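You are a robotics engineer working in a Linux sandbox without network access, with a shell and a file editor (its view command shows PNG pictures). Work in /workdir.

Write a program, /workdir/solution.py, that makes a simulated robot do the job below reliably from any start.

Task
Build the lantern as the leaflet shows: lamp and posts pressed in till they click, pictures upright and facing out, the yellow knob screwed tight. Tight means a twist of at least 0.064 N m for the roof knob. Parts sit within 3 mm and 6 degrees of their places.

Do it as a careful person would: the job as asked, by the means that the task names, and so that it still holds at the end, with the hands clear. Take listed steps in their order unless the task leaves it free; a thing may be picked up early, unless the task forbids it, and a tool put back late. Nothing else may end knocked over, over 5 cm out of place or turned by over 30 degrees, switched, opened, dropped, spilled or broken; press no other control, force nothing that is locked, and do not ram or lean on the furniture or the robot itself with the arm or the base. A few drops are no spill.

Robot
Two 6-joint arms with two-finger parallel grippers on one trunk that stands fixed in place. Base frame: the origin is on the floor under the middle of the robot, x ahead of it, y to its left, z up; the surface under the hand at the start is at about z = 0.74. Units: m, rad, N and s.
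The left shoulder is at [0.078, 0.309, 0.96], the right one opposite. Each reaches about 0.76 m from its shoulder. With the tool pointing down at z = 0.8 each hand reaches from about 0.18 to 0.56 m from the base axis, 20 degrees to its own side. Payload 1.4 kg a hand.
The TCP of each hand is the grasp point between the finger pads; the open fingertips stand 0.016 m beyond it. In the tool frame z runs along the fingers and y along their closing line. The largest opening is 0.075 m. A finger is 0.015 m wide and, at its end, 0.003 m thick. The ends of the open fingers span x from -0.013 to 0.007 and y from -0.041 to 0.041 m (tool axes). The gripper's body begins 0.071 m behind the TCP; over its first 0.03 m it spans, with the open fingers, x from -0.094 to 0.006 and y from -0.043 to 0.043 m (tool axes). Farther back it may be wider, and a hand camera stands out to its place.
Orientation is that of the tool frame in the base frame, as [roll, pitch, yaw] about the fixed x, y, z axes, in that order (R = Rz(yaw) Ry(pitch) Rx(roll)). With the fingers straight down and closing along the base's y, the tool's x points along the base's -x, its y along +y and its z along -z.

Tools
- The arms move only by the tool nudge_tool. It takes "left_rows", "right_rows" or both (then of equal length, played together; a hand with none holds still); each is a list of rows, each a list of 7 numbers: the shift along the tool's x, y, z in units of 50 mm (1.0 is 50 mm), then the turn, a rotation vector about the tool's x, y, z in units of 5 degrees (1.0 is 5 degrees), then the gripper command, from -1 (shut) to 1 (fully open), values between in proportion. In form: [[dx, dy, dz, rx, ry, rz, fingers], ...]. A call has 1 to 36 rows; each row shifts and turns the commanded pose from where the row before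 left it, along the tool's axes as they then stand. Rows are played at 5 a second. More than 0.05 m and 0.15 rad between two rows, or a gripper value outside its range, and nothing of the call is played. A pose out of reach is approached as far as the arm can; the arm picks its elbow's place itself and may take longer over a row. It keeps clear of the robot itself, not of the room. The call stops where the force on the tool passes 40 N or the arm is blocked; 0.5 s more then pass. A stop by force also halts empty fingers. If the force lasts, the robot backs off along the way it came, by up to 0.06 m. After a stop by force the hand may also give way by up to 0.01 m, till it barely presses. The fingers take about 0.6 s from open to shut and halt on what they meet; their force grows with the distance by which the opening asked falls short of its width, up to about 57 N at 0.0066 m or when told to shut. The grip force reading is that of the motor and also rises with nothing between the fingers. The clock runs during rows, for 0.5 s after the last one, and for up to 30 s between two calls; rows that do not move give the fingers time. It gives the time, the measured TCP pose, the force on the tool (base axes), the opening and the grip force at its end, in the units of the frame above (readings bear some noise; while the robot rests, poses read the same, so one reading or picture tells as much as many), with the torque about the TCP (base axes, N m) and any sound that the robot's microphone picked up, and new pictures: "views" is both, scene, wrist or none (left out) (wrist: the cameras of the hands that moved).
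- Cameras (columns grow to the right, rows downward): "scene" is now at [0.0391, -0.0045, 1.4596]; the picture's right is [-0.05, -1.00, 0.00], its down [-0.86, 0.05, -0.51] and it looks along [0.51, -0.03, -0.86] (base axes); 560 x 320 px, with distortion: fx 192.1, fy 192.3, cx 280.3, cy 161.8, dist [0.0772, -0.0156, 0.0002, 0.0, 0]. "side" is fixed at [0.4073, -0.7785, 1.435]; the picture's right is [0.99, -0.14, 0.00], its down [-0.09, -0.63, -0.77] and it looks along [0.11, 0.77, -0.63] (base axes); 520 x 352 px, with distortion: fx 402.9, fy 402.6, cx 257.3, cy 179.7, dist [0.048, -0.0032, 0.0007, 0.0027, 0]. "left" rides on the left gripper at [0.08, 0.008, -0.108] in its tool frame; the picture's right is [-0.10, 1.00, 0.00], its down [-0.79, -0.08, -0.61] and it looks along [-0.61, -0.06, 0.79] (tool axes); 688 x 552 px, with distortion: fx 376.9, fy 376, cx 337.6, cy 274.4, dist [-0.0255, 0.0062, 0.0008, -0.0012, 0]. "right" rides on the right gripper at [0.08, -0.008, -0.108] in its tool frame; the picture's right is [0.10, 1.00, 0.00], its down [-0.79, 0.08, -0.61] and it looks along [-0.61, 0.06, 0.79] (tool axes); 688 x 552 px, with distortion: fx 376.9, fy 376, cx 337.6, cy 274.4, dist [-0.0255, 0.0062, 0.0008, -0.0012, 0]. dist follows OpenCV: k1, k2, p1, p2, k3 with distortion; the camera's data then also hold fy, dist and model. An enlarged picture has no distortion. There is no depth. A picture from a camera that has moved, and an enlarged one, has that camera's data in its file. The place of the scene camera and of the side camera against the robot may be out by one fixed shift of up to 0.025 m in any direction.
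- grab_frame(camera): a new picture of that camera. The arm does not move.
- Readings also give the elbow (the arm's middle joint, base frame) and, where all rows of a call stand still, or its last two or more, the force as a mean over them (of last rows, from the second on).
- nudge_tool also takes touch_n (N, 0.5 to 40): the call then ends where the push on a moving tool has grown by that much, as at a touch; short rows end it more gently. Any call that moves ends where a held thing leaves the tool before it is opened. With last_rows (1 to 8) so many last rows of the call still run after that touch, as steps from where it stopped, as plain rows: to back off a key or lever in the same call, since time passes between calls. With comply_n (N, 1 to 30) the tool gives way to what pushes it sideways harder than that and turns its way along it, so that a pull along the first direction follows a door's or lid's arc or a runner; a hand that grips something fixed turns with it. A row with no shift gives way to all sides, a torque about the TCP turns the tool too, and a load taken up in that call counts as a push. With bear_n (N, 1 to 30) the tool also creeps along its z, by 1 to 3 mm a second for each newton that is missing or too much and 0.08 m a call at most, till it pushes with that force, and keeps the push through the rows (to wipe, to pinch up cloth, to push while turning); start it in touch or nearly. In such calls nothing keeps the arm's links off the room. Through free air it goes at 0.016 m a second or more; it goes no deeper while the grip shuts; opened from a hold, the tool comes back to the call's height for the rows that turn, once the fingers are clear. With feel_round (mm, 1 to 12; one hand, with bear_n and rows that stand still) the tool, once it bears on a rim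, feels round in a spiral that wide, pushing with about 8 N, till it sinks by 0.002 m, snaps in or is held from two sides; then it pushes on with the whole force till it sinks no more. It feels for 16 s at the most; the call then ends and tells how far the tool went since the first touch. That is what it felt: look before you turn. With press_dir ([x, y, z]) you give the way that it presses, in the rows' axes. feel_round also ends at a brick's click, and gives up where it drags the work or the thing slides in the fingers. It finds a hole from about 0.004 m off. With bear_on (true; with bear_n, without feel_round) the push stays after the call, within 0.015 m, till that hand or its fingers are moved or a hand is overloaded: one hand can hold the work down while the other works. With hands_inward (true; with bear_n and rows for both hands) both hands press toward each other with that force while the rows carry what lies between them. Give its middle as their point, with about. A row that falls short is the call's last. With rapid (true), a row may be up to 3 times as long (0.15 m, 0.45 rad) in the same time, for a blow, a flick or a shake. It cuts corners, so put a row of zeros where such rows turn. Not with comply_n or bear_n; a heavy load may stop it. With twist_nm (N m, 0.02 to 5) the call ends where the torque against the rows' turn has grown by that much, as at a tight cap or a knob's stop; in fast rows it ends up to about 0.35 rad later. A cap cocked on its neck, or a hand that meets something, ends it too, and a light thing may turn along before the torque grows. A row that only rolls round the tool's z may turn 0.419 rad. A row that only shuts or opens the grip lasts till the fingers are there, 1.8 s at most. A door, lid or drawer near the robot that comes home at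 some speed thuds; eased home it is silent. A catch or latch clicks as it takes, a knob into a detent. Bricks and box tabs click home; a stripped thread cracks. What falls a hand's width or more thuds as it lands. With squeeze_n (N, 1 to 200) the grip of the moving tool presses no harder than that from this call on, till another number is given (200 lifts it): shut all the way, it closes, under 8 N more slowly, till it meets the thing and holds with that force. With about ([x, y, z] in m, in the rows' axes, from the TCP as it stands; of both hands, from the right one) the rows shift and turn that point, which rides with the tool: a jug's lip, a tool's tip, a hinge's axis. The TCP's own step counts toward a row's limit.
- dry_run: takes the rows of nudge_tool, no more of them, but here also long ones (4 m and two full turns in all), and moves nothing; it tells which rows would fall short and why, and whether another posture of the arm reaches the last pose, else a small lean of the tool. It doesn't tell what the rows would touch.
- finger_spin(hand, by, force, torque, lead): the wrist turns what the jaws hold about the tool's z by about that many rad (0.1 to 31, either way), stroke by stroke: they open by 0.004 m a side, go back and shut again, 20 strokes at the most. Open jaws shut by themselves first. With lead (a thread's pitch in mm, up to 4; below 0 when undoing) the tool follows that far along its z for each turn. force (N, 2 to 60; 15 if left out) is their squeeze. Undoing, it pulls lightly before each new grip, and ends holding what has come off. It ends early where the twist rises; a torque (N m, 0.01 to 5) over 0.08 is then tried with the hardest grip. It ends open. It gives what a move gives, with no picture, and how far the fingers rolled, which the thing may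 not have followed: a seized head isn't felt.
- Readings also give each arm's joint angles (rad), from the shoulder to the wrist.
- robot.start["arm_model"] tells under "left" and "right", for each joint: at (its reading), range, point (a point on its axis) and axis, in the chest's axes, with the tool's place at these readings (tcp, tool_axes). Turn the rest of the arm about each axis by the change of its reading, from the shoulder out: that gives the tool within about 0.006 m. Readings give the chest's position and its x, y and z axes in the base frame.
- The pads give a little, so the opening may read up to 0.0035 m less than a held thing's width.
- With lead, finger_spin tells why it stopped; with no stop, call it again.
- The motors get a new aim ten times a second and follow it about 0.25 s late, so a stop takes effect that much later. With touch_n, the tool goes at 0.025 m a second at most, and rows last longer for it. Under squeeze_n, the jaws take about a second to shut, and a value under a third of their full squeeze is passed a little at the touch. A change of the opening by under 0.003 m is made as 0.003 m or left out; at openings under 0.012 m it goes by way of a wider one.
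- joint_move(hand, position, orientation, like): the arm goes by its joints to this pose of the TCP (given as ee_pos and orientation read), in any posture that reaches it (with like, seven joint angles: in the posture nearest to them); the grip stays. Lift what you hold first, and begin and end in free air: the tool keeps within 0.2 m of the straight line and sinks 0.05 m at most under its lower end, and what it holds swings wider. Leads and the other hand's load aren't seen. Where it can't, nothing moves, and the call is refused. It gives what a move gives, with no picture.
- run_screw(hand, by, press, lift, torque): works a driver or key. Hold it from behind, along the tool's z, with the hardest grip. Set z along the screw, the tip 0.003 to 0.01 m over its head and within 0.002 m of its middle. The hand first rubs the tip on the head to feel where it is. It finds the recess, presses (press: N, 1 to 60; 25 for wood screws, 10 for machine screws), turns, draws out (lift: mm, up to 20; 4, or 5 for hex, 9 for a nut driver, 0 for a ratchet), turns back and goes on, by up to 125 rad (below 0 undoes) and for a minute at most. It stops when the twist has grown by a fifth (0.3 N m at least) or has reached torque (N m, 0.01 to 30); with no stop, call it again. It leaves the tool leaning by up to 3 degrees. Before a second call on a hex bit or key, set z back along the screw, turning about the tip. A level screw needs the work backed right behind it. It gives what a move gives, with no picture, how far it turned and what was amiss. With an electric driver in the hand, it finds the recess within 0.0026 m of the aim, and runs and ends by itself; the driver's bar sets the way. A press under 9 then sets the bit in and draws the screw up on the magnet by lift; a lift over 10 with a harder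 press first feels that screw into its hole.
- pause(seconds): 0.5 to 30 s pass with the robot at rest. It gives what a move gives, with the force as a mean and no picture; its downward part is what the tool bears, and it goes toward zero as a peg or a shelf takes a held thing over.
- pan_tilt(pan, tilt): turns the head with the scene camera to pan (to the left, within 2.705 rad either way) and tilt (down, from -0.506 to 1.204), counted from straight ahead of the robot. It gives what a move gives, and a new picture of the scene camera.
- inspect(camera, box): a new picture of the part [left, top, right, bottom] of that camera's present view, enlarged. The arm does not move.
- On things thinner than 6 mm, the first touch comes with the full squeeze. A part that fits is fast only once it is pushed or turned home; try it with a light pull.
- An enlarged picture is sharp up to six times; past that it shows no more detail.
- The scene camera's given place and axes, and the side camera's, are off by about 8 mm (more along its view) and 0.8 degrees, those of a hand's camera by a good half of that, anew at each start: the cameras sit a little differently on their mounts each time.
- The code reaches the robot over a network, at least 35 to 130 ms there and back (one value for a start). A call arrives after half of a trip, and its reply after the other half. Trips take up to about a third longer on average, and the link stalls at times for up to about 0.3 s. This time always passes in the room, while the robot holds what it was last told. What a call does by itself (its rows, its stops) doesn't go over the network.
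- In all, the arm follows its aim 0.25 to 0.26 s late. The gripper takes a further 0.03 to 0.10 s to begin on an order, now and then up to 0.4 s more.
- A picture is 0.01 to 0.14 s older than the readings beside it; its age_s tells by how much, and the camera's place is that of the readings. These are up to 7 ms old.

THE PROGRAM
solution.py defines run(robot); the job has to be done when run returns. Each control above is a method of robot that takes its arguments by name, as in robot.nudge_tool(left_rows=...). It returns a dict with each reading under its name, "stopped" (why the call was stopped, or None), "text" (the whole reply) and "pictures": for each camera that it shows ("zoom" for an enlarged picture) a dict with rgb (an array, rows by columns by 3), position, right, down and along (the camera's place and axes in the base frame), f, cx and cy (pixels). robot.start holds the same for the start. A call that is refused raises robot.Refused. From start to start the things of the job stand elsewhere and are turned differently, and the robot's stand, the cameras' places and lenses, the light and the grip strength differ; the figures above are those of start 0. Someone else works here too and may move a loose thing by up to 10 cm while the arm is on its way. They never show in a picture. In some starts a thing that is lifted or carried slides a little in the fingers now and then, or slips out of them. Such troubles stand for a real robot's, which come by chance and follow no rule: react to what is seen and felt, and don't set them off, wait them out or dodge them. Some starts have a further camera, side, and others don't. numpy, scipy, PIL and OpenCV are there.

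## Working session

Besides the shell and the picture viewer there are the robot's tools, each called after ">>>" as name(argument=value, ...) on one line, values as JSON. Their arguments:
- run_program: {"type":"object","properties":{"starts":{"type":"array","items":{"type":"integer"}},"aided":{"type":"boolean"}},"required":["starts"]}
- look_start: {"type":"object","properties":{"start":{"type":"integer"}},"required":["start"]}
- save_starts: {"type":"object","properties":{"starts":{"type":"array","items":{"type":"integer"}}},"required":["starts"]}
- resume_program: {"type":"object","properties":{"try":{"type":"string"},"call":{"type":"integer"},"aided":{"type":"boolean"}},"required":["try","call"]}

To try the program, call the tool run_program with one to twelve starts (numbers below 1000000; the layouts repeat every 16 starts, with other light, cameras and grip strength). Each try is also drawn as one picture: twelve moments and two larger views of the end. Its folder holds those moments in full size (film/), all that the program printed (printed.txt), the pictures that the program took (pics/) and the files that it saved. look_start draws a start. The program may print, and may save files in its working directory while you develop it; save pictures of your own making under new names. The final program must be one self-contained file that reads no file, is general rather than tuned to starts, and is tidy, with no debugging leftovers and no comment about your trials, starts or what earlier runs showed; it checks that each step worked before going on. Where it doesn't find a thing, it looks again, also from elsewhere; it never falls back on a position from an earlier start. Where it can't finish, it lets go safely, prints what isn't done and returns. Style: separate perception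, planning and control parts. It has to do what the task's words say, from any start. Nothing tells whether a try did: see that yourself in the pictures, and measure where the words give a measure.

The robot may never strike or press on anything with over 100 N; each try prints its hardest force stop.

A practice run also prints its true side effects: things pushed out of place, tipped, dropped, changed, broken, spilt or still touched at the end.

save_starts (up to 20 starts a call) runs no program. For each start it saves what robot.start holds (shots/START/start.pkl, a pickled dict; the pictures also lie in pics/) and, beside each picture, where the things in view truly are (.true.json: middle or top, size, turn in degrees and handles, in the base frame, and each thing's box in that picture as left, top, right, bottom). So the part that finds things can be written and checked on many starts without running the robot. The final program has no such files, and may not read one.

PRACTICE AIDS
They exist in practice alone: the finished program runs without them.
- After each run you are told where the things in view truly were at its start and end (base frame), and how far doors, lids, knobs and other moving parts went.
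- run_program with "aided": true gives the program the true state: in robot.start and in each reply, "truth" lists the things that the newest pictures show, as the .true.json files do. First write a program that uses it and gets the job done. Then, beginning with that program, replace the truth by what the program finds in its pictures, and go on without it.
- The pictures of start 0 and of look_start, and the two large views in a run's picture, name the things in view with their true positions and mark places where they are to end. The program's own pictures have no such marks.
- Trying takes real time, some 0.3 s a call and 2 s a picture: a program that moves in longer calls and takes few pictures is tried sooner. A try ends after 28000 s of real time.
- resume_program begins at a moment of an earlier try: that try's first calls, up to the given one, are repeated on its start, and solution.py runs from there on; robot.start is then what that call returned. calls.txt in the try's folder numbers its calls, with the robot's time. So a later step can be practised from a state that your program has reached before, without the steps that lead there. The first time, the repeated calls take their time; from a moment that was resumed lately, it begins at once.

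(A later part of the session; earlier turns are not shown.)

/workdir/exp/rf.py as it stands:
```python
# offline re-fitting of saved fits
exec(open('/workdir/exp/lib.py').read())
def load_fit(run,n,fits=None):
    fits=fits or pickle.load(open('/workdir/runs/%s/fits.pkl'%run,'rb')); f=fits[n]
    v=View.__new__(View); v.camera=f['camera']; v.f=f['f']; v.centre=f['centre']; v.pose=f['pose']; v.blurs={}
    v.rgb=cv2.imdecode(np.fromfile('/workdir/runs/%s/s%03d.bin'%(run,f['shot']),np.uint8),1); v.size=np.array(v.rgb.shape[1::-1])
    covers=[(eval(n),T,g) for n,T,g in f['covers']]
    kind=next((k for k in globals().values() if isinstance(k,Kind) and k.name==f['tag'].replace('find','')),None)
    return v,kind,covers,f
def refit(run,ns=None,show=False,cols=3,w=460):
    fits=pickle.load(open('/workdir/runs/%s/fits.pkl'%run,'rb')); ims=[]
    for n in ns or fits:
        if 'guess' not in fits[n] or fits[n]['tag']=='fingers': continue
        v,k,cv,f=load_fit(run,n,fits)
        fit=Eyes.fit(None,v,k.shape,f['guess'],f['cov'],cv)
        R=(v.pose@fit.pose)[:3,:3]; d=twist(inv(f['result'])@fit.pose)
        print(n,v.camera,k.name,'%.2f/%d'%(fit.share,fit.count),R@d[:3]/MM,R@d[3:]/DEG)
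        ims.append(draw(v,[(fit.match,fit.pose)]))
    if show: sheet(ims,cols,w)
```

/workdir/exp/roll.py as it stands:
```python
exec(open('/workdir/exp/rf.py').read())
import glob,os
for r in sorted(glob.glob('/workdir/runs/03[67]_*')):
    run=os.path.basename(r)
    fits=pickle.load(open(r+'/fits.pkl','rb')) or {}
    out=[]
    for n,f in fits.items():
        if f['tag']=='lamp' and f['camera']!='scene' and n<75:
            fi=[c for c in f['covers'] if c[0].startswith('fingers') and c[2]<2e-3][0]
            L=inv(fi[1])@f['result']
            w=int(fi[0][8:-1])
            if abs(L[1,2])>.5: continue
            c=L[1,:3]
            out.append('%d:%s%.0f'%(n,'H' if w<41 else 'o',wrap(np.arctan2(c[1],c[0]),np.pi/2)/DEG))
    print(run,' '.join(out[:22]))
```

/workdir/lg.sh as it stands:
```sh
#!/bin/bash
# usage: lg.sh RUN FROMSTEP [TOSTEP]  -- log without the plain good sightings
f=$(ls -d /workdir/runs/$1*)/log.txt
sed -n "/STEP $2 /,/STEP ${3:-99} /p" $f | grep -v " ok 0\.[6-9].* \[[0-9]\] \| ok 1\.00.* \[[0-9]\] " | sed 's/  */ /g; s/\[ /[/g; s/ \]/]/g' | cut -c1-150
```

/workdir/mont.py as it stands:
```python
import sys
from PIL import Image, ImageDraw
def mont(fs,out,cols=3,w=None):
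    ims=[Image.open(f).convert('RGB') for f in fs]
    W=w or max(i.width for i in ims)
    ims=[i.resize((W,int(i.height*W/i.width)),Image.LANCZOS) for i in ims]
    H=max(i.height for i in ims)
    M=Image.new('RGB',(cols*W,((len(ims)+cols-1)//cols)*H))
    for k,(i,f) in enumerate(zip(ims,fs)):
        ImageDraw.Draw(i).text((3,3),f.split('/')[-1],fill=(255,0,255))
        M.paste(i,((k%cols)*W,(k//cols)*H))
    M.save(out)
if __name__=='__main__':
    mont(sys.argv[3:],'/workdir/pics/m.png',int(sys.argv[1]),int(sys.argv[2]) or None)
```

```bash
cd /workdir && ./lg.sh 038_start12 3 | grep -v settle | head -50 | cut -c1-120; echo; ./lg.sh 038_start14 3 | grep -v settle | head -40 | cut -c1-120; sed -i 's/03\[67\]_\*/038_*/' exp/roll.py; python exp/roll.py | cut -c1-150
```

```text
[35] STEP 3 the lamp real 65s
[42] PLAN lamp from [485.4 195.5 758.2] left w38 c=2.9 tilt -0 yaw 24 -> [398.2 203.1 758.3] STAGE 1.2s
[53] closed 36.9 
[55] hold w 36.9 [0.2 -0. -0.1 -0. 0.1 -0.5] [True]
[58] hold w 36.9 [0. 0. -0. 0. -0. -0.] [True]
[68] v033 scene lamp NOT SEEN 1.00/20 [] [0.4 -1.3 -0.1] [-0.2 0.7 0.]
[72] PLAN lamp from [400.1 220.4 758.4] left w38 c=1.5 tilt 34 yaw 84 -> [464. -226.5 766.] 0.1s
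[85] closed 36.9 
[87] hold w 36.9 [0.2 -0.1 0.1 0. 0. -0.1] [True]
[90] watch [-1.5 2.6 21.1 0.4 0.5 -1.6] aside 2.9
[93] watch [0.3 -0.6 11.6 0.1 -0.1 -1.] aside 0.7
[95] push 3 [-1.7 -0.5 -1.8]
[96] push 5 [-0.8 -0.6 -0.8]
[97] watch [1. -0.9 10.3 0.3 -0.2 -1.9] aside 1.3
[99] watch [0.3 -0.6 10.2 0.7 -0. -3.3] aside 0.9
[102] watch [1.1 -1. 15.9 1.5 0.4 -3.4] aside 1.4
[105] watch [-0.3 0.4 11.6 0. 0.1 -0.3] aside 0.4
[107] push 3 [-2.1 -1. -1.8]
[108] push 5 [-1.2 -0.7 -1.]
[109] watch [1.2 -0.5 10.3 0.3 -0.4 -0.6] aside 1.3
[111] watch [1.2 -0.6 10.2 0.7 -0.3 -1.3] aside 1.4
[114] watch [0. 0.4 14.7 0.8 0.1 -1.3] aside 0.6
[121] watch [5. -6.6 24.2 -2. -1.6 -0.2] aside 6.9
[128] v059 left base ok 0.91/212 [13] [-1. -0.3 -1.8] [0. 0.2 -0.1]
[128] watch [5.9 -3.7 24.1 -1.4 -1.5 0.5] aside 6.2
[135] watch [0.1 0.6 10.1 0.3 -0. 0.5] aside 0.7
[137] push 3 [-1.5 -0.5 -1.7]
[138] push 5 [-1.1 0.4 -1.5]
[139] watch [0.7 0.3 10.2 0.9 -0.3 0.3] aside 0.8
[141] watch [1. 0.5 10.1 0.7 0. 0.] aside 1.0
[144] watch [0.1 0.9 10. 0.4 0.5 0.5] aside 1.0
[151] v069 left base ok 0.87/212 [30] [-3. 1.8 -1.6] [0. 0.1 -0.2]
[151] watch [-0.2 0.9 10.2 -0.1 0.5 0.6] aside 0.9
[153] push 3 [-1.6 -0.6 -1.8]
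[154] push 5 [-1.2 -0.1 -1.1]
[155] watch [0.8 0.8 10.1 -0.3 0.4 0.4] aside 0.8
[157] watch [1. 0.8 10.3 0.3 0.7 0.1] aside 0.9
[159] SETBACK the lamp does not go in
[163] v074 scene base NOT SEEN 0.10/3 [] [-0.2 0. -0.1] [0.1 -0. -0.1]
[164] hold w 36.9 [0.2 0.1 0.1 0.5 0.1 -0.6] [True]
[167] hold w 36.9 [0.1 -0. -0. 0.1 0.1 -0.1] [True]
[176] v078 scene base NOT SEEN 0.26/53 [] [-1.6 0.2 -0.7] [0.4 -0.1 0.5]
[179] v079 find scene base 1.00/275 [453.5 -216.6 754.4] yaw 77 tilt 0
[185] PLAN lamp from [395.2 218.7 758.5] left w38 c=1.7 tilt 35 yaw 83 -> [453.5 -217.4 766.] 0.1s
[197] closed 36.9 
[199] hold w 36.9 [0. -0.1 -0.1 -0. 0. -0.] [True]
[202] watch [0.1 0.9 24. -0.2 -0.2 -0.9] aside 0.9
[205] v089 left lamp ok 0.58/42 [5] [0.6 -0.5 0.3] [0.5 -0.2 -0.6]
[205] watch [-0.2 -0.1 12.3 0.2 0.1 -0.2] aside 0.2
[207] push 3 [-2.7 -1.9 -1.7]

[33] STEP 3 the lamp real 69s
[40] PLAN lamp from [524.4 272.2 758.4] left w38 c=1.8 tilt -0 yaw 34 -> [326.5 405.9 758.5] STAGE 7.1s
[52] closed 39.5 
[54] v029 left lamp ok 0.94/45 [30] [-0.5 1.7 -0.] [-0.2 0.2 10.5]
[54] hold w 39.5 [-1. 0.3 -0.2 0.2 0.3 -10.4] [True]
[56] hold w 39.5 [0.1 0.1 0. 0.2 -0.1 -0.3] [True]
[69] PLAN lamp from [310.9 409.2 758.3] left w38 c=2.1 tilt 0 yaw -14 -> [364.6 323.6 758.2] STAGE 1.5s
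[78] closed 37.1 
[80] hold w 37.1 [-0.1 -0. -0.1 0.2 -0.1 -0.2] [True]
[82] hold w 37.1 [-0. 0. -0. 0.2 0. 0.] [True]
[96] PLAN lamp from [360.6 339.1 758.3] left w38 c=1.3 tilt 35 yaw 105 -> [310.1 10.1 765.8] 0.1s
[105] closed 37.1 
[107] hold w 37.1 [-0. -0. -0.2 0.1 0.1 0.2] [True]
[110] watch [-1. -1.2 22.8 -0.2 0.4 0.6] aside 1.3
[115] watch [0.1 0.2 11.8 -0. 0.2 1.1] aside 0.3
[117] push 3 [-0.1 0.3 -0.2]
[118] push 5 [0.1 0.3 -0.6]
[119] watch [1.4 0.8 10.5 -0.4 -0.4 2.4] aside 1.7
[121] watch [0.8 -0.3 10.6 -1.1 -0.4 1.9] aside 1.0
[124] watch [0.3 -0.7 18.7 -1.1 -0.6 2.1] aside 1.1
[128] watch [-0.4 -0.7 12. -0.5 0. -0.1] aside 0.8
[130] push 3 [-0.2 0.4 -0.4]
[131] push 5 [-0.2 0.4 -0.6]
[132] watch [0.2 -0.7 10.7 -1.3 -0.2 0.6] aside 1.0
[134] watch [0.3 -1. 10.7 -1.4 -0.4 0.3] aside 1.3
[137] watch [-0.7 -1.7 18.9 -1.5 -0.3 0.5] aside 2.0
[144] watch [-0.3 -0.9 12.5 -1. -0.5 1.3] aside 1.2
[151] watch [0.3 -0.6 13.3 -1.5 -1. 1.8] aside 1.0
[158] watch [0.2 -0.4 13.7 -1.5 -1. 2.3] aside 0.9
[160] push 3 [-0.1 0.1 -0.2]
[161] push 5 [0.5 0.7 -0.7]
[162] watch [0.6 -1. 10.7 -2.6 -0.9 3.2] aside 1.8
[164] watch [0.3 -1.1 10.7 -3.1 -1.4 3.3] aside 2.0
[167] watch [1. 0.5 19.3 -3.5 -1.4 4.2] aside 1.7
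[174] watch [0.7 -0.9 13.6 -1.4 -0.7 2.3] aside 1.4
[181] watch [0.2 -1.1 12.4 -1.5 -1.1 1.9] aside 1.6
[188] watch [0.1 -1.2 11.9 -1.7 -1. 2.] aside 1.7
[195] watch [0.2 -1.4 12.8 -0.9 -0.2 1.4] aside 1.7
[202] watch [0. -1. 12.6 -1.3 -0.3 2.1] aside 1.4
[204] push 3 [-0.1 0.5 -0.7]
038_start10 26:o1 27:o1 28:H1 29:H1 31:H1 33:H-0 35:H-0 38:o1 39:o0 40:o0 42:o0 47:o-0 48:o0 49:H1 51:H1
038_start11 26:o0 27:o-1 28:H-1 29:H-1 30:o-1 35:o-1 36:o-0 37:o-1 38:H-1 39:H-1 41:H-1 43:H-1 46:o-1 47:o0 48:o0 50:o-0 63:o-0 64:o0 65:H0 71:o-0 72:
038_start12 25:o-18 26:o-19 27:H-19 28:H-19 29:o-18 34:o-22 35:o-20 36:o-18 37:H-18 38:H-16 40:H-15 42:H-14 44:H-13 46:H-13 48:H-12 50:H-12 52:H-12 54
038_start13 27:o-0 28:o0 29:H0 30:H0 31:o-1 36:o-2 37:o0 38:o0 39:H-0 40:H-0 42:H-0 44:H-0 46:H-0 49:o-1 50:o-0 51:o0 53:o-0 58:o0 59:o0 60:H0 62:H0
038_start14 27:o-29 28:o-29 29:H-29 30:H-29 31:o-29 37:o-44 38:o-44 39:H-44 40:H-44 41:o-43 46:o-44 47:o-43 48:o-44 49:H-44 50:H-45 52:H45 54:H45 56:H
038_start15 23:o-13 24:o0 25:o1 26:H0 27:H0 28:o0 33:o-2 34:o1 35:o0 36:H-1 37:H-0 39:H0 41:H0 44:o-1 45:o-0 46:o0 48:o0 61:o0 62:o-0 63:H-0 69:o-0 70
038_start6 27:o0 28:o0 29:H1 30:H1 32:H0 34:H0 36:H1 38:H1 40:H1 43:o1 44:o0 45:o0 47:o-0
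038_start8 28:o0 29:o0 30:H1 31:H1 32:o1 37:o-2 38:o1 39:o1 40:H2 41:H2 43:H2 45:H2 47:H2 50:o2 51:o-0 52:o0 54:o-0
038_start9 25:o1 36:o-0 37:o0 38:H0 39:H0 41:H0 43:H-0 46:o0 47:o0 48:o-1 50:o0 64:o-0 65:o0 66:H0 68:H0
```

```bash
cd /workdir && python mont.py 4 420 $(ls runs/038_start12/v0[2-4]*left_lamp* | sed -n '1p;2p;6p;9p;11p;13p') $(ls runs/038_start14/v0[2-5]*left_lamp* | sed -n '1p;4p;6p;11p;14p;17p')
```

```text
(no output)
```

View /workdir/pics/m.png

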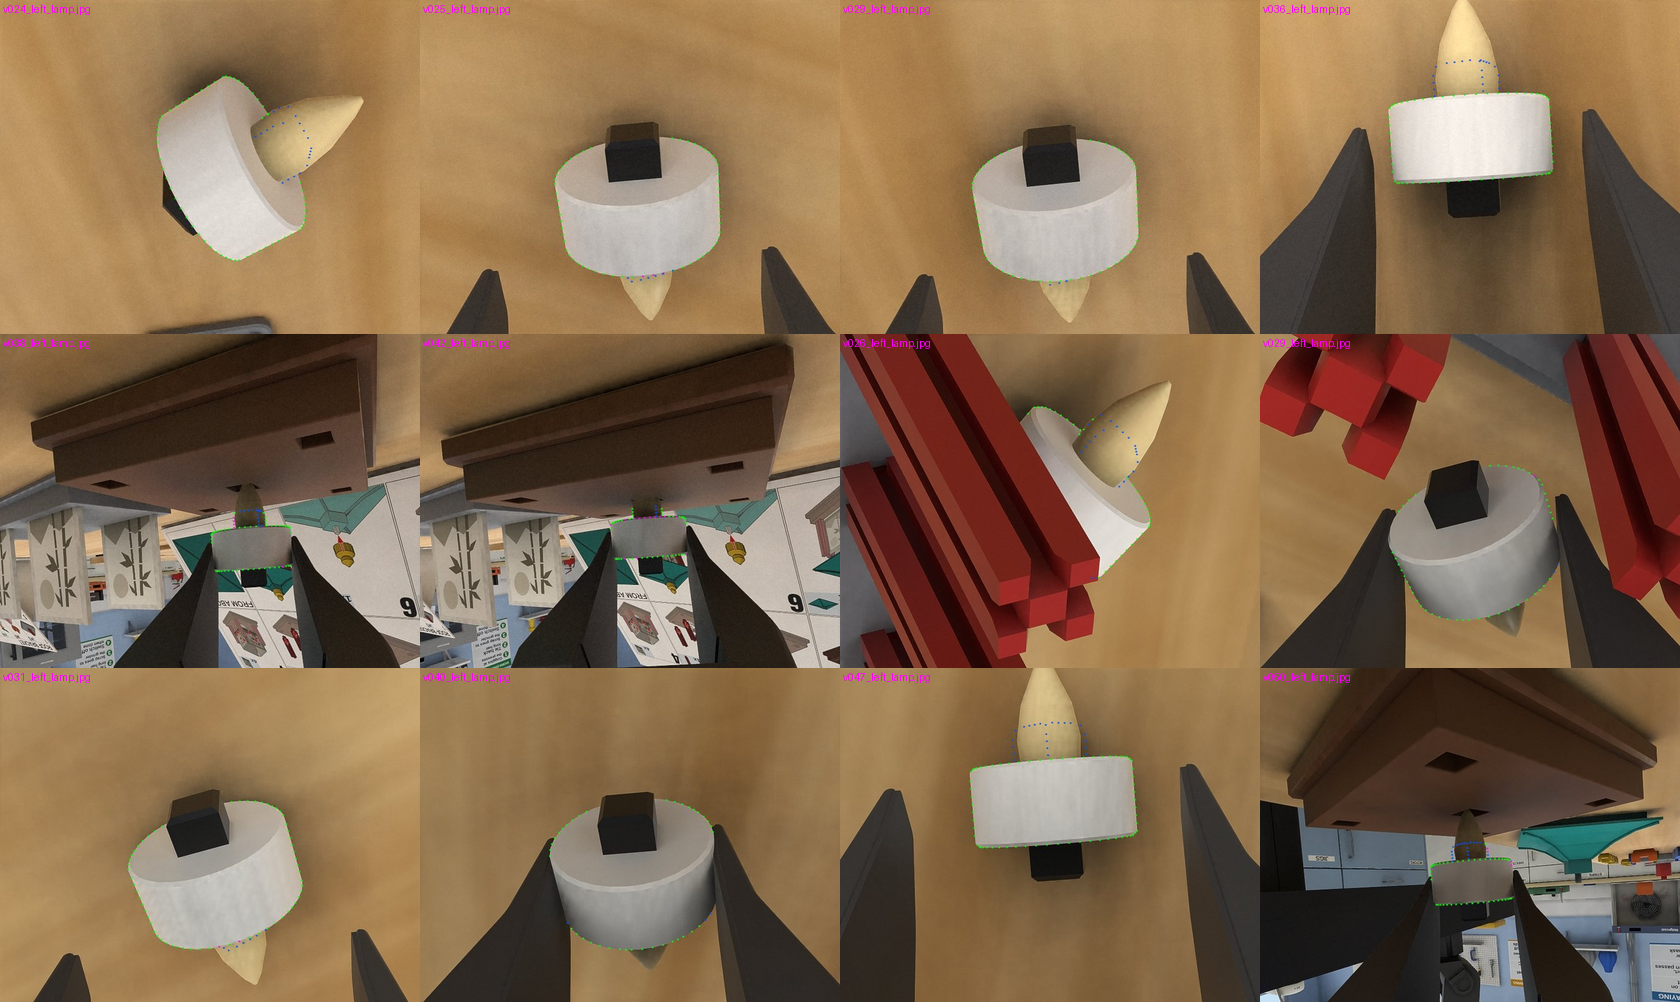

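```bash
cd /workdir && for s in 8 11 15; do grep -B7 -A1 ">> .*left the tool" runs/038_start$s/log.txt | grep -v settle| cut -c1-140; sed -n '/left the tool/,$p' runs/038_start$s/log.txt | grep "PLAN\|closed\|find\|heard" | cut -c1-130; echo; done; for r in runs/03[678]*; do echo -n "$(basename $r | cut -c3-) "; sed -n '/STEP 4/,/STEP 5/p' $r/log.txt | grep "closed 3\|hold w 3\|>> .*left the tool" | awk '{printf "%s ", ($2=="closed")?"c"$3:($2=="hold")?"h"$4:"LOST"}'; echo; done
```

```text
[127]     v060 scene roof ok 1.00/75 [1] [-0.4  0.3  0.7] [ 0.1  0.3 -0. ]
[127]   PLAN roof from [ 298.2 -242.8  772.5] right w26 c=0.4 tilt -20 yaw -48 -> [ 369.8 -460.1  739.8]  0.6s
[131]     v061 right roof ok 0.98/198 [6] [ 0.5 -0.9  0.3] [-0.5 -0.3 -0.3]
[135]     v062 right roof ok 0.97/196 [4] [ 0.2  0.9 -0.4] [-0.1 -0.1  0.2]
[137]   closed 25.3 
[138]     >> nudge_tool ['stopped in row 9 (right hand): the held thing left the tool; the commanded pose is now the measured one']
[139]   SETBACK the right arm was stopped: stopped in row 9 (right hand): the held thing left th
[147]     v064 find scene roof 1.00/215 [ 298.3 -243.8  774.4] yaw 42 tilt 1
[151]   PLAN roof from [ 299.  -244.2  772.7] right w26 c=0.6 tilt -10 yaw 42 -> [ 330.1 -520.   740. ]  0.6s
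[160]   closed 25.3 
[171]   PLAN lamp from [324.7 -20.8 782.8] right w38 c=1.0 tilt 0 yaw 22 -> [270. -80. 766.]  0.3s
[180]   closed 35.5 

[141]     v063 right lamp ok 1.00/64 [1] [ 0.4 -0.1  0.6] [-0.3 -0.1 -0.1]
[147]     v064 right lamp ok 1.00/59 [1] [ 0.  -0.5  0.1] [-0.2 -0.  -0.1]
[149]   closed 37.1 
[151]     v065 right lamp ok 0.97/30 [0] [-0.1 -0.1  0.5] [-0.  -0.1  0. ]
[151]     v066 right base ok 0.71/131 [0] [ 0.1  0.1 -0.3] [-0.1 -0.1 -0.2]
[152]     >> nudge_tool ['stopped in row 9 (right hand): the held thing left the tool; the commanded pose is now the measured one']
[153]   SETBACK the right arm was stopped: stopped in row 9 (right hand): the held thing left th
[160]     v067 find scene base 0.96/255 [ 479.2 -216.   763.8] yaw 41 tilt 0
[163]   PLAN lamp from [ 479.3 -216.5  783.4] right w38 c=0.8 tilt -0 yaw 42 -> [260.  -70.  766.4]  0.1s
[174]   closed 37.1 
[181]     >> nudge_tool ['heard: pop']
[182]     >> nudge_tool ['heard: snap']
[184]   PLAN lamp from [259.6 -70.7 783.7] right w38 c=0.8 tilt -0 yaw 62 -> [259.6 -70.6 766.7]  0.1s
[194]   closed 37.1 

[149]     v061 right lamp ok 1.00/64 [1] [0.8 0.3 0.8] [-0.1 -0.2 -0. ]
[155]     v062 right lamp ok 1.00/59 [1] [ 0.7 -0.6  0.1] [-0.1 -0.2 -0. ]
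[157]   closed 37.0 
[159]     v063 right lamp ok 0.97/32 [0] [ 0.1 -0.1  0.2] [-0.   0.4  0. ]
[159]     v064 right base ok 0.82/144 [0] [ 0.3  0.1 -0.3] [-0.   0.   0.1]
[160]     >> nudge_tool ['stopped in row 9 (right hand): the held thing left the tool; the commanded pose is now the measured one']
[161]   SETBACK the right arm was stopped: stopped in row 9 (right hand): the held thing left th
[169]     v065 find scene base 1.00/268 [391.3 -27.4 765.4] yaw -48 tilt 0
[172]   PLAN lamp from [392.2 -27.4 783.4] right w38 c=0.7 tilt 0 yaw 42 -> [279.9 -90.  766.3]  0.2s
[183]   closed 35.3 

6_start1 c37.0 h37.0 
6_start2 c37.1 h37.1 
6_start3 c36.8 h37.0 
6_start4 c35.3 h35.3 
7_start10 c35.2 h35.2 
7_start11 c37.1 LOST c35.2 h35.2 c36.8 h37.1 
7_start12 
7_start13 c35.2 h35.2 
7_start14 
7_start17 c36.9 h36.9 
7_start19 c36.9 h36.9 
7_start5 c35.2 h35.2 
7_start6 
7_start7 c36.4 h36.4 
7_start8 
7_start9 
8_start10 c37.0 h37.0 
8_start11 c37.1 LOST c37.1 h37.1 c37.1 
8_start12 
8_start13 c36.8 h36.8 
8_start14 
8_start15 c37.0 LOST c35.3 h35.3 
8_start6 c37.0 h37.0 
8_start8 LOST c35.5 h35.5 
8_start9 c36.6 h36.6 
```

```bash
cd /workdir && wc -l src/*.py && cat src/f_eyes.py
```

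```text
    94 src/a_geom.py
    69 src/a_kin.py
   122 src/b_shapes.py
   146 src/c_parts.py
   209 src/d_vision.py
   246 src/e_world.py
   263 src/f_eyes.py
   438 src/g_plan.py
   251 src/h_arm.py
   483 src/i_task.py
  2321 total


# ---------------------------------------------------------------- perception: finding and measuring things

class Sighting:
    """A fit as a measurement of a thing's frame in a camera, for the Kalman filter."""

    def __init__(self, fit, shape):
        self.fit = fit
        middle = apply(fit.pose, shape.middle)
        ray = pose(middle, rot(unit(cross(EZ, middle)) * np.arccos(unit(middle)[2])))
        far = norm(middle) / MM
        floor = adjoint(inv(fit.pose) @ ray) * spread(0.05 + np.array([3e-4, 3e-4, 1.2e-3]) * far, 0.12)
        values, vectors = np.linalg.eigh(fit.information)
        firm = values > 1e-9 * values.max()
        self.rows = (vectors * np.sqrt(abs(values))).T[firm]
        self.rest = -(vectors.T @ fit.slope)[firm] / np.sqrt(values[firm])
        self.noise = np.eye(firm.sum()) + self.rows @ floor @ floor.T @ self.rows.T

    def terms(self, frame):
        return self.rows @ frame.J, self.rest - self.rows @ twist(inv(self.fit.pose) @ frame.T), self.noise


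class Eyes:
    """Takes pictures and brings what they show into the world's belief."""

    def __init__(self, robot, world):
        self.robot, self.world, self.belief = robot, world, world.belief
        self.lenses = {}
        self.table = None

    def picture(self, camera):
        self.lenses[camera] = View(camera, self.robot.grab_frame(camera=camera)['pictures'][camera])
        return self.lenses[camera]

    def close_up(self, camera, points, margin):
        """An enlarged picture of these points, or None if they are out of sight."""
        lens = self.lenses[camera]
        local = apply(inv(self.world.cameras[camera].T), points)
        local = np.vstack([local - (margin, margin, 0), local + (margin, margin, 0)])
        pixels = lens.project(local)
        if local[:, 2].min() < 0.01 or not lens.holds(pixels).any():
            return None
        low, high = np.clip(pixels.min(0), 0, lens.size), np.clip(pixels.max(0), 0, lens.size)
        finest = max(1 / 6, lens.f / local[:, 2].mean() / 7000)
        size = lens.size * np.clip(((high - low) / lens.size).max(), finest, 1)
        corner = np.clip((low + high - size) / 2, 0, lens.size - size)
        if size[0] > 0.85 * lens.size[0]:
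            return self.picture(camera)
        box = np.r_[corner, corner + size].astype(int).tolist()
        return View(camera, self.robot.inspect(camera=camera, box=box)['pictures']['zoom'])

    def look(self, camera, things, margin=8 * MM):
        """Measures these things in one enlarged picture; tells for each whether it was seen."""
        corners = np.vstack([apply(thing.T, thing.kind.bulk.corners) for thing in things])
        view = self.close_up(camera, corners, margin)
        return [view and self.measure(view, thing) for thing in things]

    def covers(self, view, thing):
        """What may hide a thing: shapes, their poses in the camera and a margin."""
        back = inv(self.world.cameras[view.camera].T)
        covers = [(other.kind.shape, back @ other.T, 0.5 * MM) for other in self.world.known() if other is not thing]
        for side, hand in self.world.hands.items():
            own = side == view.camera
            covers += [(shape, back @ T, (1.2 if own else 4) * MM)
                       for shape, T in hand.pieces(hand.q)[:2 if own else None]]
        return covers

    def fit(self, view, shape, guess, covariance, covers):
        """The best fit near a guess, searching as far as its covariance allows."""
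        middle = apply(guess, shape.middle)
        scale = view.f / max(middle[2], 0.05)
        lever = adjoint(pose(-middle) @ guess)[:2]
        doubt = 3 * np.sqrt(np.linalg.eigvalsh(lever @ covariance @ lever.T).max())
        swing = 2 * shape.radius * np.sqrt(min(covariance[3, 3], covariance[4, 4]) + 1e-4)
        loose = covariance + np.diag(spread(1, 1) ** 2)
        covers = [cover for cover in covers if in_line(shape, guess, *cover[:2], doubt + swing)]
        starts = [guess]
        if doubt > 3 * MM:
            starts.insert(0, slide(view, shape, [guess], min(doubt * scale, 220), covers)[1])
        reach = np.clip((min(doubt, 3 * MM) + min(swing, 3 * MM)) * scale, 4, 28)
        refine = partial(Fit, view, shape, guess, loose, covers=covers)
        fits = [refine(reach, start=start) for start in starts]
        fits += [refine(min(reach, 9), start=fit.pose) for fit in fits if fit.share < 0.9]
        if max(fit.share for fit in fits) < 0.75:
            scatter = np.random.default_rng(0).multivariate_normal(np.zeros(6), covariance, 16)
            fits += [refine(5, start=guess @ untwist(step * k / 10)) for k, step in enumerate(scatter)]
        best = max(fits, key=lambda fit: fit.score)
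        starts = [pose(unit(best.pose[:3, 3]) * step * MM) @ best.pose for step in (-2.5, 2.5)]
        if covariance[5, 5] > (20 * DEG) ** 2:
            starts += [best.pose @ turn(EZ * roll * DEG) for roll in range(-45, 45, 9)]
        fits = [refine(4.5, start=start) for start in starts]
        return max(fits + [best], key=lambda fit: fit.score + 3 * (fit is best))

    def take(self, sighting, frame, gate=45):
        """Puts a sighting of frame() into the belief unless it contradicts it."""
        H, residual, noise = sighting.terms(frame())
        if self.belief.surprise(H, residual, noise) > gate:
            return False
        for blur in (400, 20):
            if residual @ np.linalg.solve(noise, residual) > 10 * blur:
                self.belief.update(H, residual, noise * blur)
                H, residual, noise = sighting.terms(frame())
        self.belief.update(H, residual, noise)
        return True

    def measure(self, view, thing, share=0.55):
        """Refines a thing's place from a picture; False if it is not there, None if that can't be told."""
        camera, shape = self.world.cameras[view.camera], thing.kind.shape
        seen = thing.frame(camera)
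        corners = apply(seen.T, shape.corners)
        if corners[:, 2].min() < 0.01 or view.holds(view.project(corners)).mean() < 0.3:
            return None
        fit = self.fit(view, shape, seen.T, self.belief.covariance(seen), self.covers(view, thing))
        if fit.share < share or fit.count < 25:
            return None if fit.match.outline.sum() < 0.5 * shape.visible_edges(seen.T)[1].sum() else False
        sighting = Sighting(fit, shape)
        if self.take(sighting, lambda: thing.frame(camera)):
            return True
        if fit.share < 0.8:
            return False
        thing.loosen(spread(2, 2), pose(thing.middle))
        return self.take(sighting, lambda: thing.frame(camera))

    def mount_head(self):
        """Turns the head to the table and finds the table's outline; returns the picture."""
        view = self.lenses['scene'] = View('scene', self.robot.pan_tilt(pan=0.0, tilt=1.0)['pictures']['scene'])
        if 'scene' not in self.world.cameras:
            self.world.cameras['scene'] = Body(self.belief, view.pose, spread(16, 0.8))
        wood = cv2.morphologyEx(self.wooden(view).astype(np.uint8), cv2.MORPH_OPEN, np.ones((5, 5)))
        self.table = ConvexHull(SPOTS[wood > 0][:, :2]).equations
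        return view

    def inset(self, spots):
        """How far within the table's edge these spots are."""
        return -(spots[..., :2] @ self.table[:, :2].T + self.table[:, 2]).max(-1)

    def wooden(self, view):
        """Which of the spots show bare wood to the head camera."""
        pixels = view.project(apply(inv(self.world.cameras['scene'].T), SPOTS))
        return view.holds(pixels) & (likeness(view.colours(pixels), 'wood') > 0.4)

    def mount_wrist(self, side):
        """Finds how a camera sits on its hand from the outline of the open fingers."""
        hand, view = self.world.hands[side], self.picture(side)
        if side not in self.world.cameras:
            self.world.cameras[side] = Body(self.belief, inv(hand.chain.forward(hand.q)) @ view.pose,
                                            spread(4.5, 0.4), hand)
        camera, shape = self.world.cameras[side], fingers(round(hand.width / MM))
        seen = camera.frame(hand).inverse()
        fit = self.fit(view, shape, seen.T, self.belief.covariance(seen), [(PALM, seen.T, 6 * MM)])
        return fit.share > 0.7 and self.take(Sighting(fit, shape), lambda: camera.frame(hand).inverse())

    def patches(self, view, kind, covers):
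        """Spots on the table that show a kind's paint and belong to nothing else."""
        cell = 3 * MM
        x, y = np.mgrid[0.15:0.85:cell, -0.66:0.66:cell]
        spots = np.dstack([x, y, np.full(x.shape, TABLE + apply(kind.rests[0], kind.shape.middle)[2])])
        local = apply(inv(self.world.cameras[view.camera].T), spots)
        pixels = view.project(local)
        paint = np.max([likeness(view.colours(pixels), paint) for paint in kind.paints], axis=0) * view.holds(pixels)
        painted = paint > 0.3
        for shape, T, grow in covers:
            painted[painted] = ~shape.hides(T, 1.5 * local[painted], grow + 2 * MM)
        narrow, wide = (cv2.GaussianBlur((paint * painted).astype(np.float32), (0, 0), size * kind.shape.radius / cell)
                        for size in (0.35, 0.9))
        score = (narrow - wide) * (self.inset(spots) > 0.015)
        found = []
        while len(found) < 6 and score.max() > 0.03:
            peak = np.unravel_index(score.argmax(), score.shape)
            found.append(spots[peak])
            score[np.hypot(x - x[peak], y - y[peak]) < 1.2 * kind.shape.radius] = 0
        return found

    def guesses(self, view, kind, spot, step):
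        """Poses in the camera of a thing that rests at a spot, for each of its ways and turns."""
        back = inv(self.world.cameras[view.camera].T)
        return [back @ pose([*spot[:2], TABLE]) @ turn(EZ * yaw * DEG) @ way for way in kind.rests
                for yaw in np.arange(0, 360 / (1 if tilt_of(way) > 0.2 else kind.sides), step)
                if kind is not LEAFLET or np.cos(yaw * DEG) > 0.5]

    def candidates(self, view, kind, covers):
        """Rough poses in the camera at which a kind's outline shows, the likeliest first."""
        rough = []
        for spot in self.patches(view, kind, covers):
            guesses = self.guesses(view, kind, spot, 10 if kind.shape.radius > 0.06 else 30)
            reach = (0.8 * kind.shape.radius + 3 * MM) * view.f / guesses[0][2, 3]
            rough.append(slide(view, kind.shape, guesses, reach, covers))
        return [T for _, T in sorted(rough, key=lambda item: -item[0])]

    def find(self, view, thing):
        """Searches a picture for a thing that rests anywhere on the table."""
        riders = [(other.kind, inv(thing.T) @ other.T) for other in self.world.things
                  if other.known and other.rides_on(thing)]
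        kind, thing.known = laden(thing.kind, riders, yaw_of(thing.T)) if riders else thing.kind, False
        camera, shape = self.world.cameras[view.camera], kind.shape
        covers = self.covers(view, thing)
        fits = []
        for T in self.candidates(view, kind, covers)[:3]:
            spot = apply(camera.T @ T, shape.middle)
            close = self.close_up(view.camera, apply(camera.T @ T, shape.corners), 15 * MM + 0.15 * shape.radius)
            if close is not None:
                fits.append(self.best_rest(close, kind, spot, covers))
                if fits[-1].merit > 0.7:
                    break
        fit = max(fits, key=lambda fit: fit.merit, default=None)
        if fit is None or fit.merit < 0.58:
            return False
        before = thing.T
        thing.put(camera.frame() @ fit.pose)
        thing.loosen(spread(30, 15), pose(thing.middle))
        self.take(Sighting(fit, shape), lambda: thing.frame(camera))
        thing.rest()
        if tilt_of(thing.T) < 0.2:
            turned = yaw_of(thing.T) - yaw_of(before)
            thing.put(thing.frame() @ turn(EZ * (wrap(turned, 2 * np.pi / kind.sides) - turned)))
        thing.known = True
        return True

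    def best_rest(self, view, kind, spot, covers):
        """The best fit among all the ways a thing can rest at a spot."""
        camera, shape = self.world.cameras[view.camera], kind.shape
        guesses = self.guesses(view, kind, spot, 6 if shape.radius > 0.06 else 15)
        scale = view.f / guesses[0][2, 3]
        covers = [cover for cover in covers if in_line(shape, guesses[0], *cover[:2], 0.03)]
        slid = sorted((slide(view, shape, [guess], (10 * MM + 0.15 * shape.radius) * scale, covers)
                       for guess in guesses), key=lambda item: -item[0])
        fits = []
        for _, T in slid[:4]:
            seen = camera.frame().inverse() @ (camera.T @ T)
            level = adjoint(inv(camera.T @ T) @ pose(spot)) * spread((4, 4, 2), (2, 2, 8))
            covariance = self.belief.covariance(seen) + level @ level.T + np.diag(spread(0, (0, 0, 10)) ** 2)
            fit = Fit(view, shape, T, covariance, np.clip(0.12 * shape.radius * scale, 5, 14), covers)
            fits.append(Fit(view, shape, T, covariance, 5, covers, fit.pose))
        return max(fits, key=lambda fit: fit.merit)

    def find_pictures(self, panels):
        """Turns each panel's frame so that its y points out of the face that bears the picture."""
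        view = self.close_up('scene', [panel.middle for panel in panels], 70 * MM)
        face = np.array([(x, 0, z) for x in range(-26, 27, 2) for z in range(24, 80, 2)]) * MM
        for panel in panels:
            seen = panel.frame(self.world.cameras['scene']).T
            colours = view.colours(view.project(apply(seen, face)))
            printed = np.mean(abs(colours / np.median(colours + 1, axis=0) - 1).max(1) > 0.2) > 0.1
            if printed != (inv(seen)[1, 3] > 0):
                panel.put(panel.frame(panel.parent) @ QUARTERS[2], panel.parent)

    def in_sight(self, camera, T, points, margin):
        """Which points a camera at T has in its picture, and which of them no thing hides."""
        local, lens = apply(inv(T), points), self.lenses[camera]
        inside = lens.holds(lens.project(local), 10)
        if camera != 'scene':
            inside &= local[:, 1] < -0.15 * local[:, 2]
        clear = inside.copy()
        for thing in self.world.known():
            clear[clear] = ~thing.kind.bulk.hides(inv(T) @ thing.T, local[clear], margin)
        return inside, clear

    def map_table(self, view):
        """Notes for each spot how far it is from the table's edge and from anything foreign."""
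        inside, clear = self.in_sight('scene', self.world.cameras['scene'].T, SPOTS.reshape(-1, 3), 12 * MM)
        table = (inside & (self.wooden(view).ravel() | ~clear)).reshape(SPOTS.shape[:2]).astype(np.uint8)
        self.world.elbow_room = cv2.distanceTransform(cv2.medianBlur(table, 3), cv2.DIST_L2, 5) * 0.01
```

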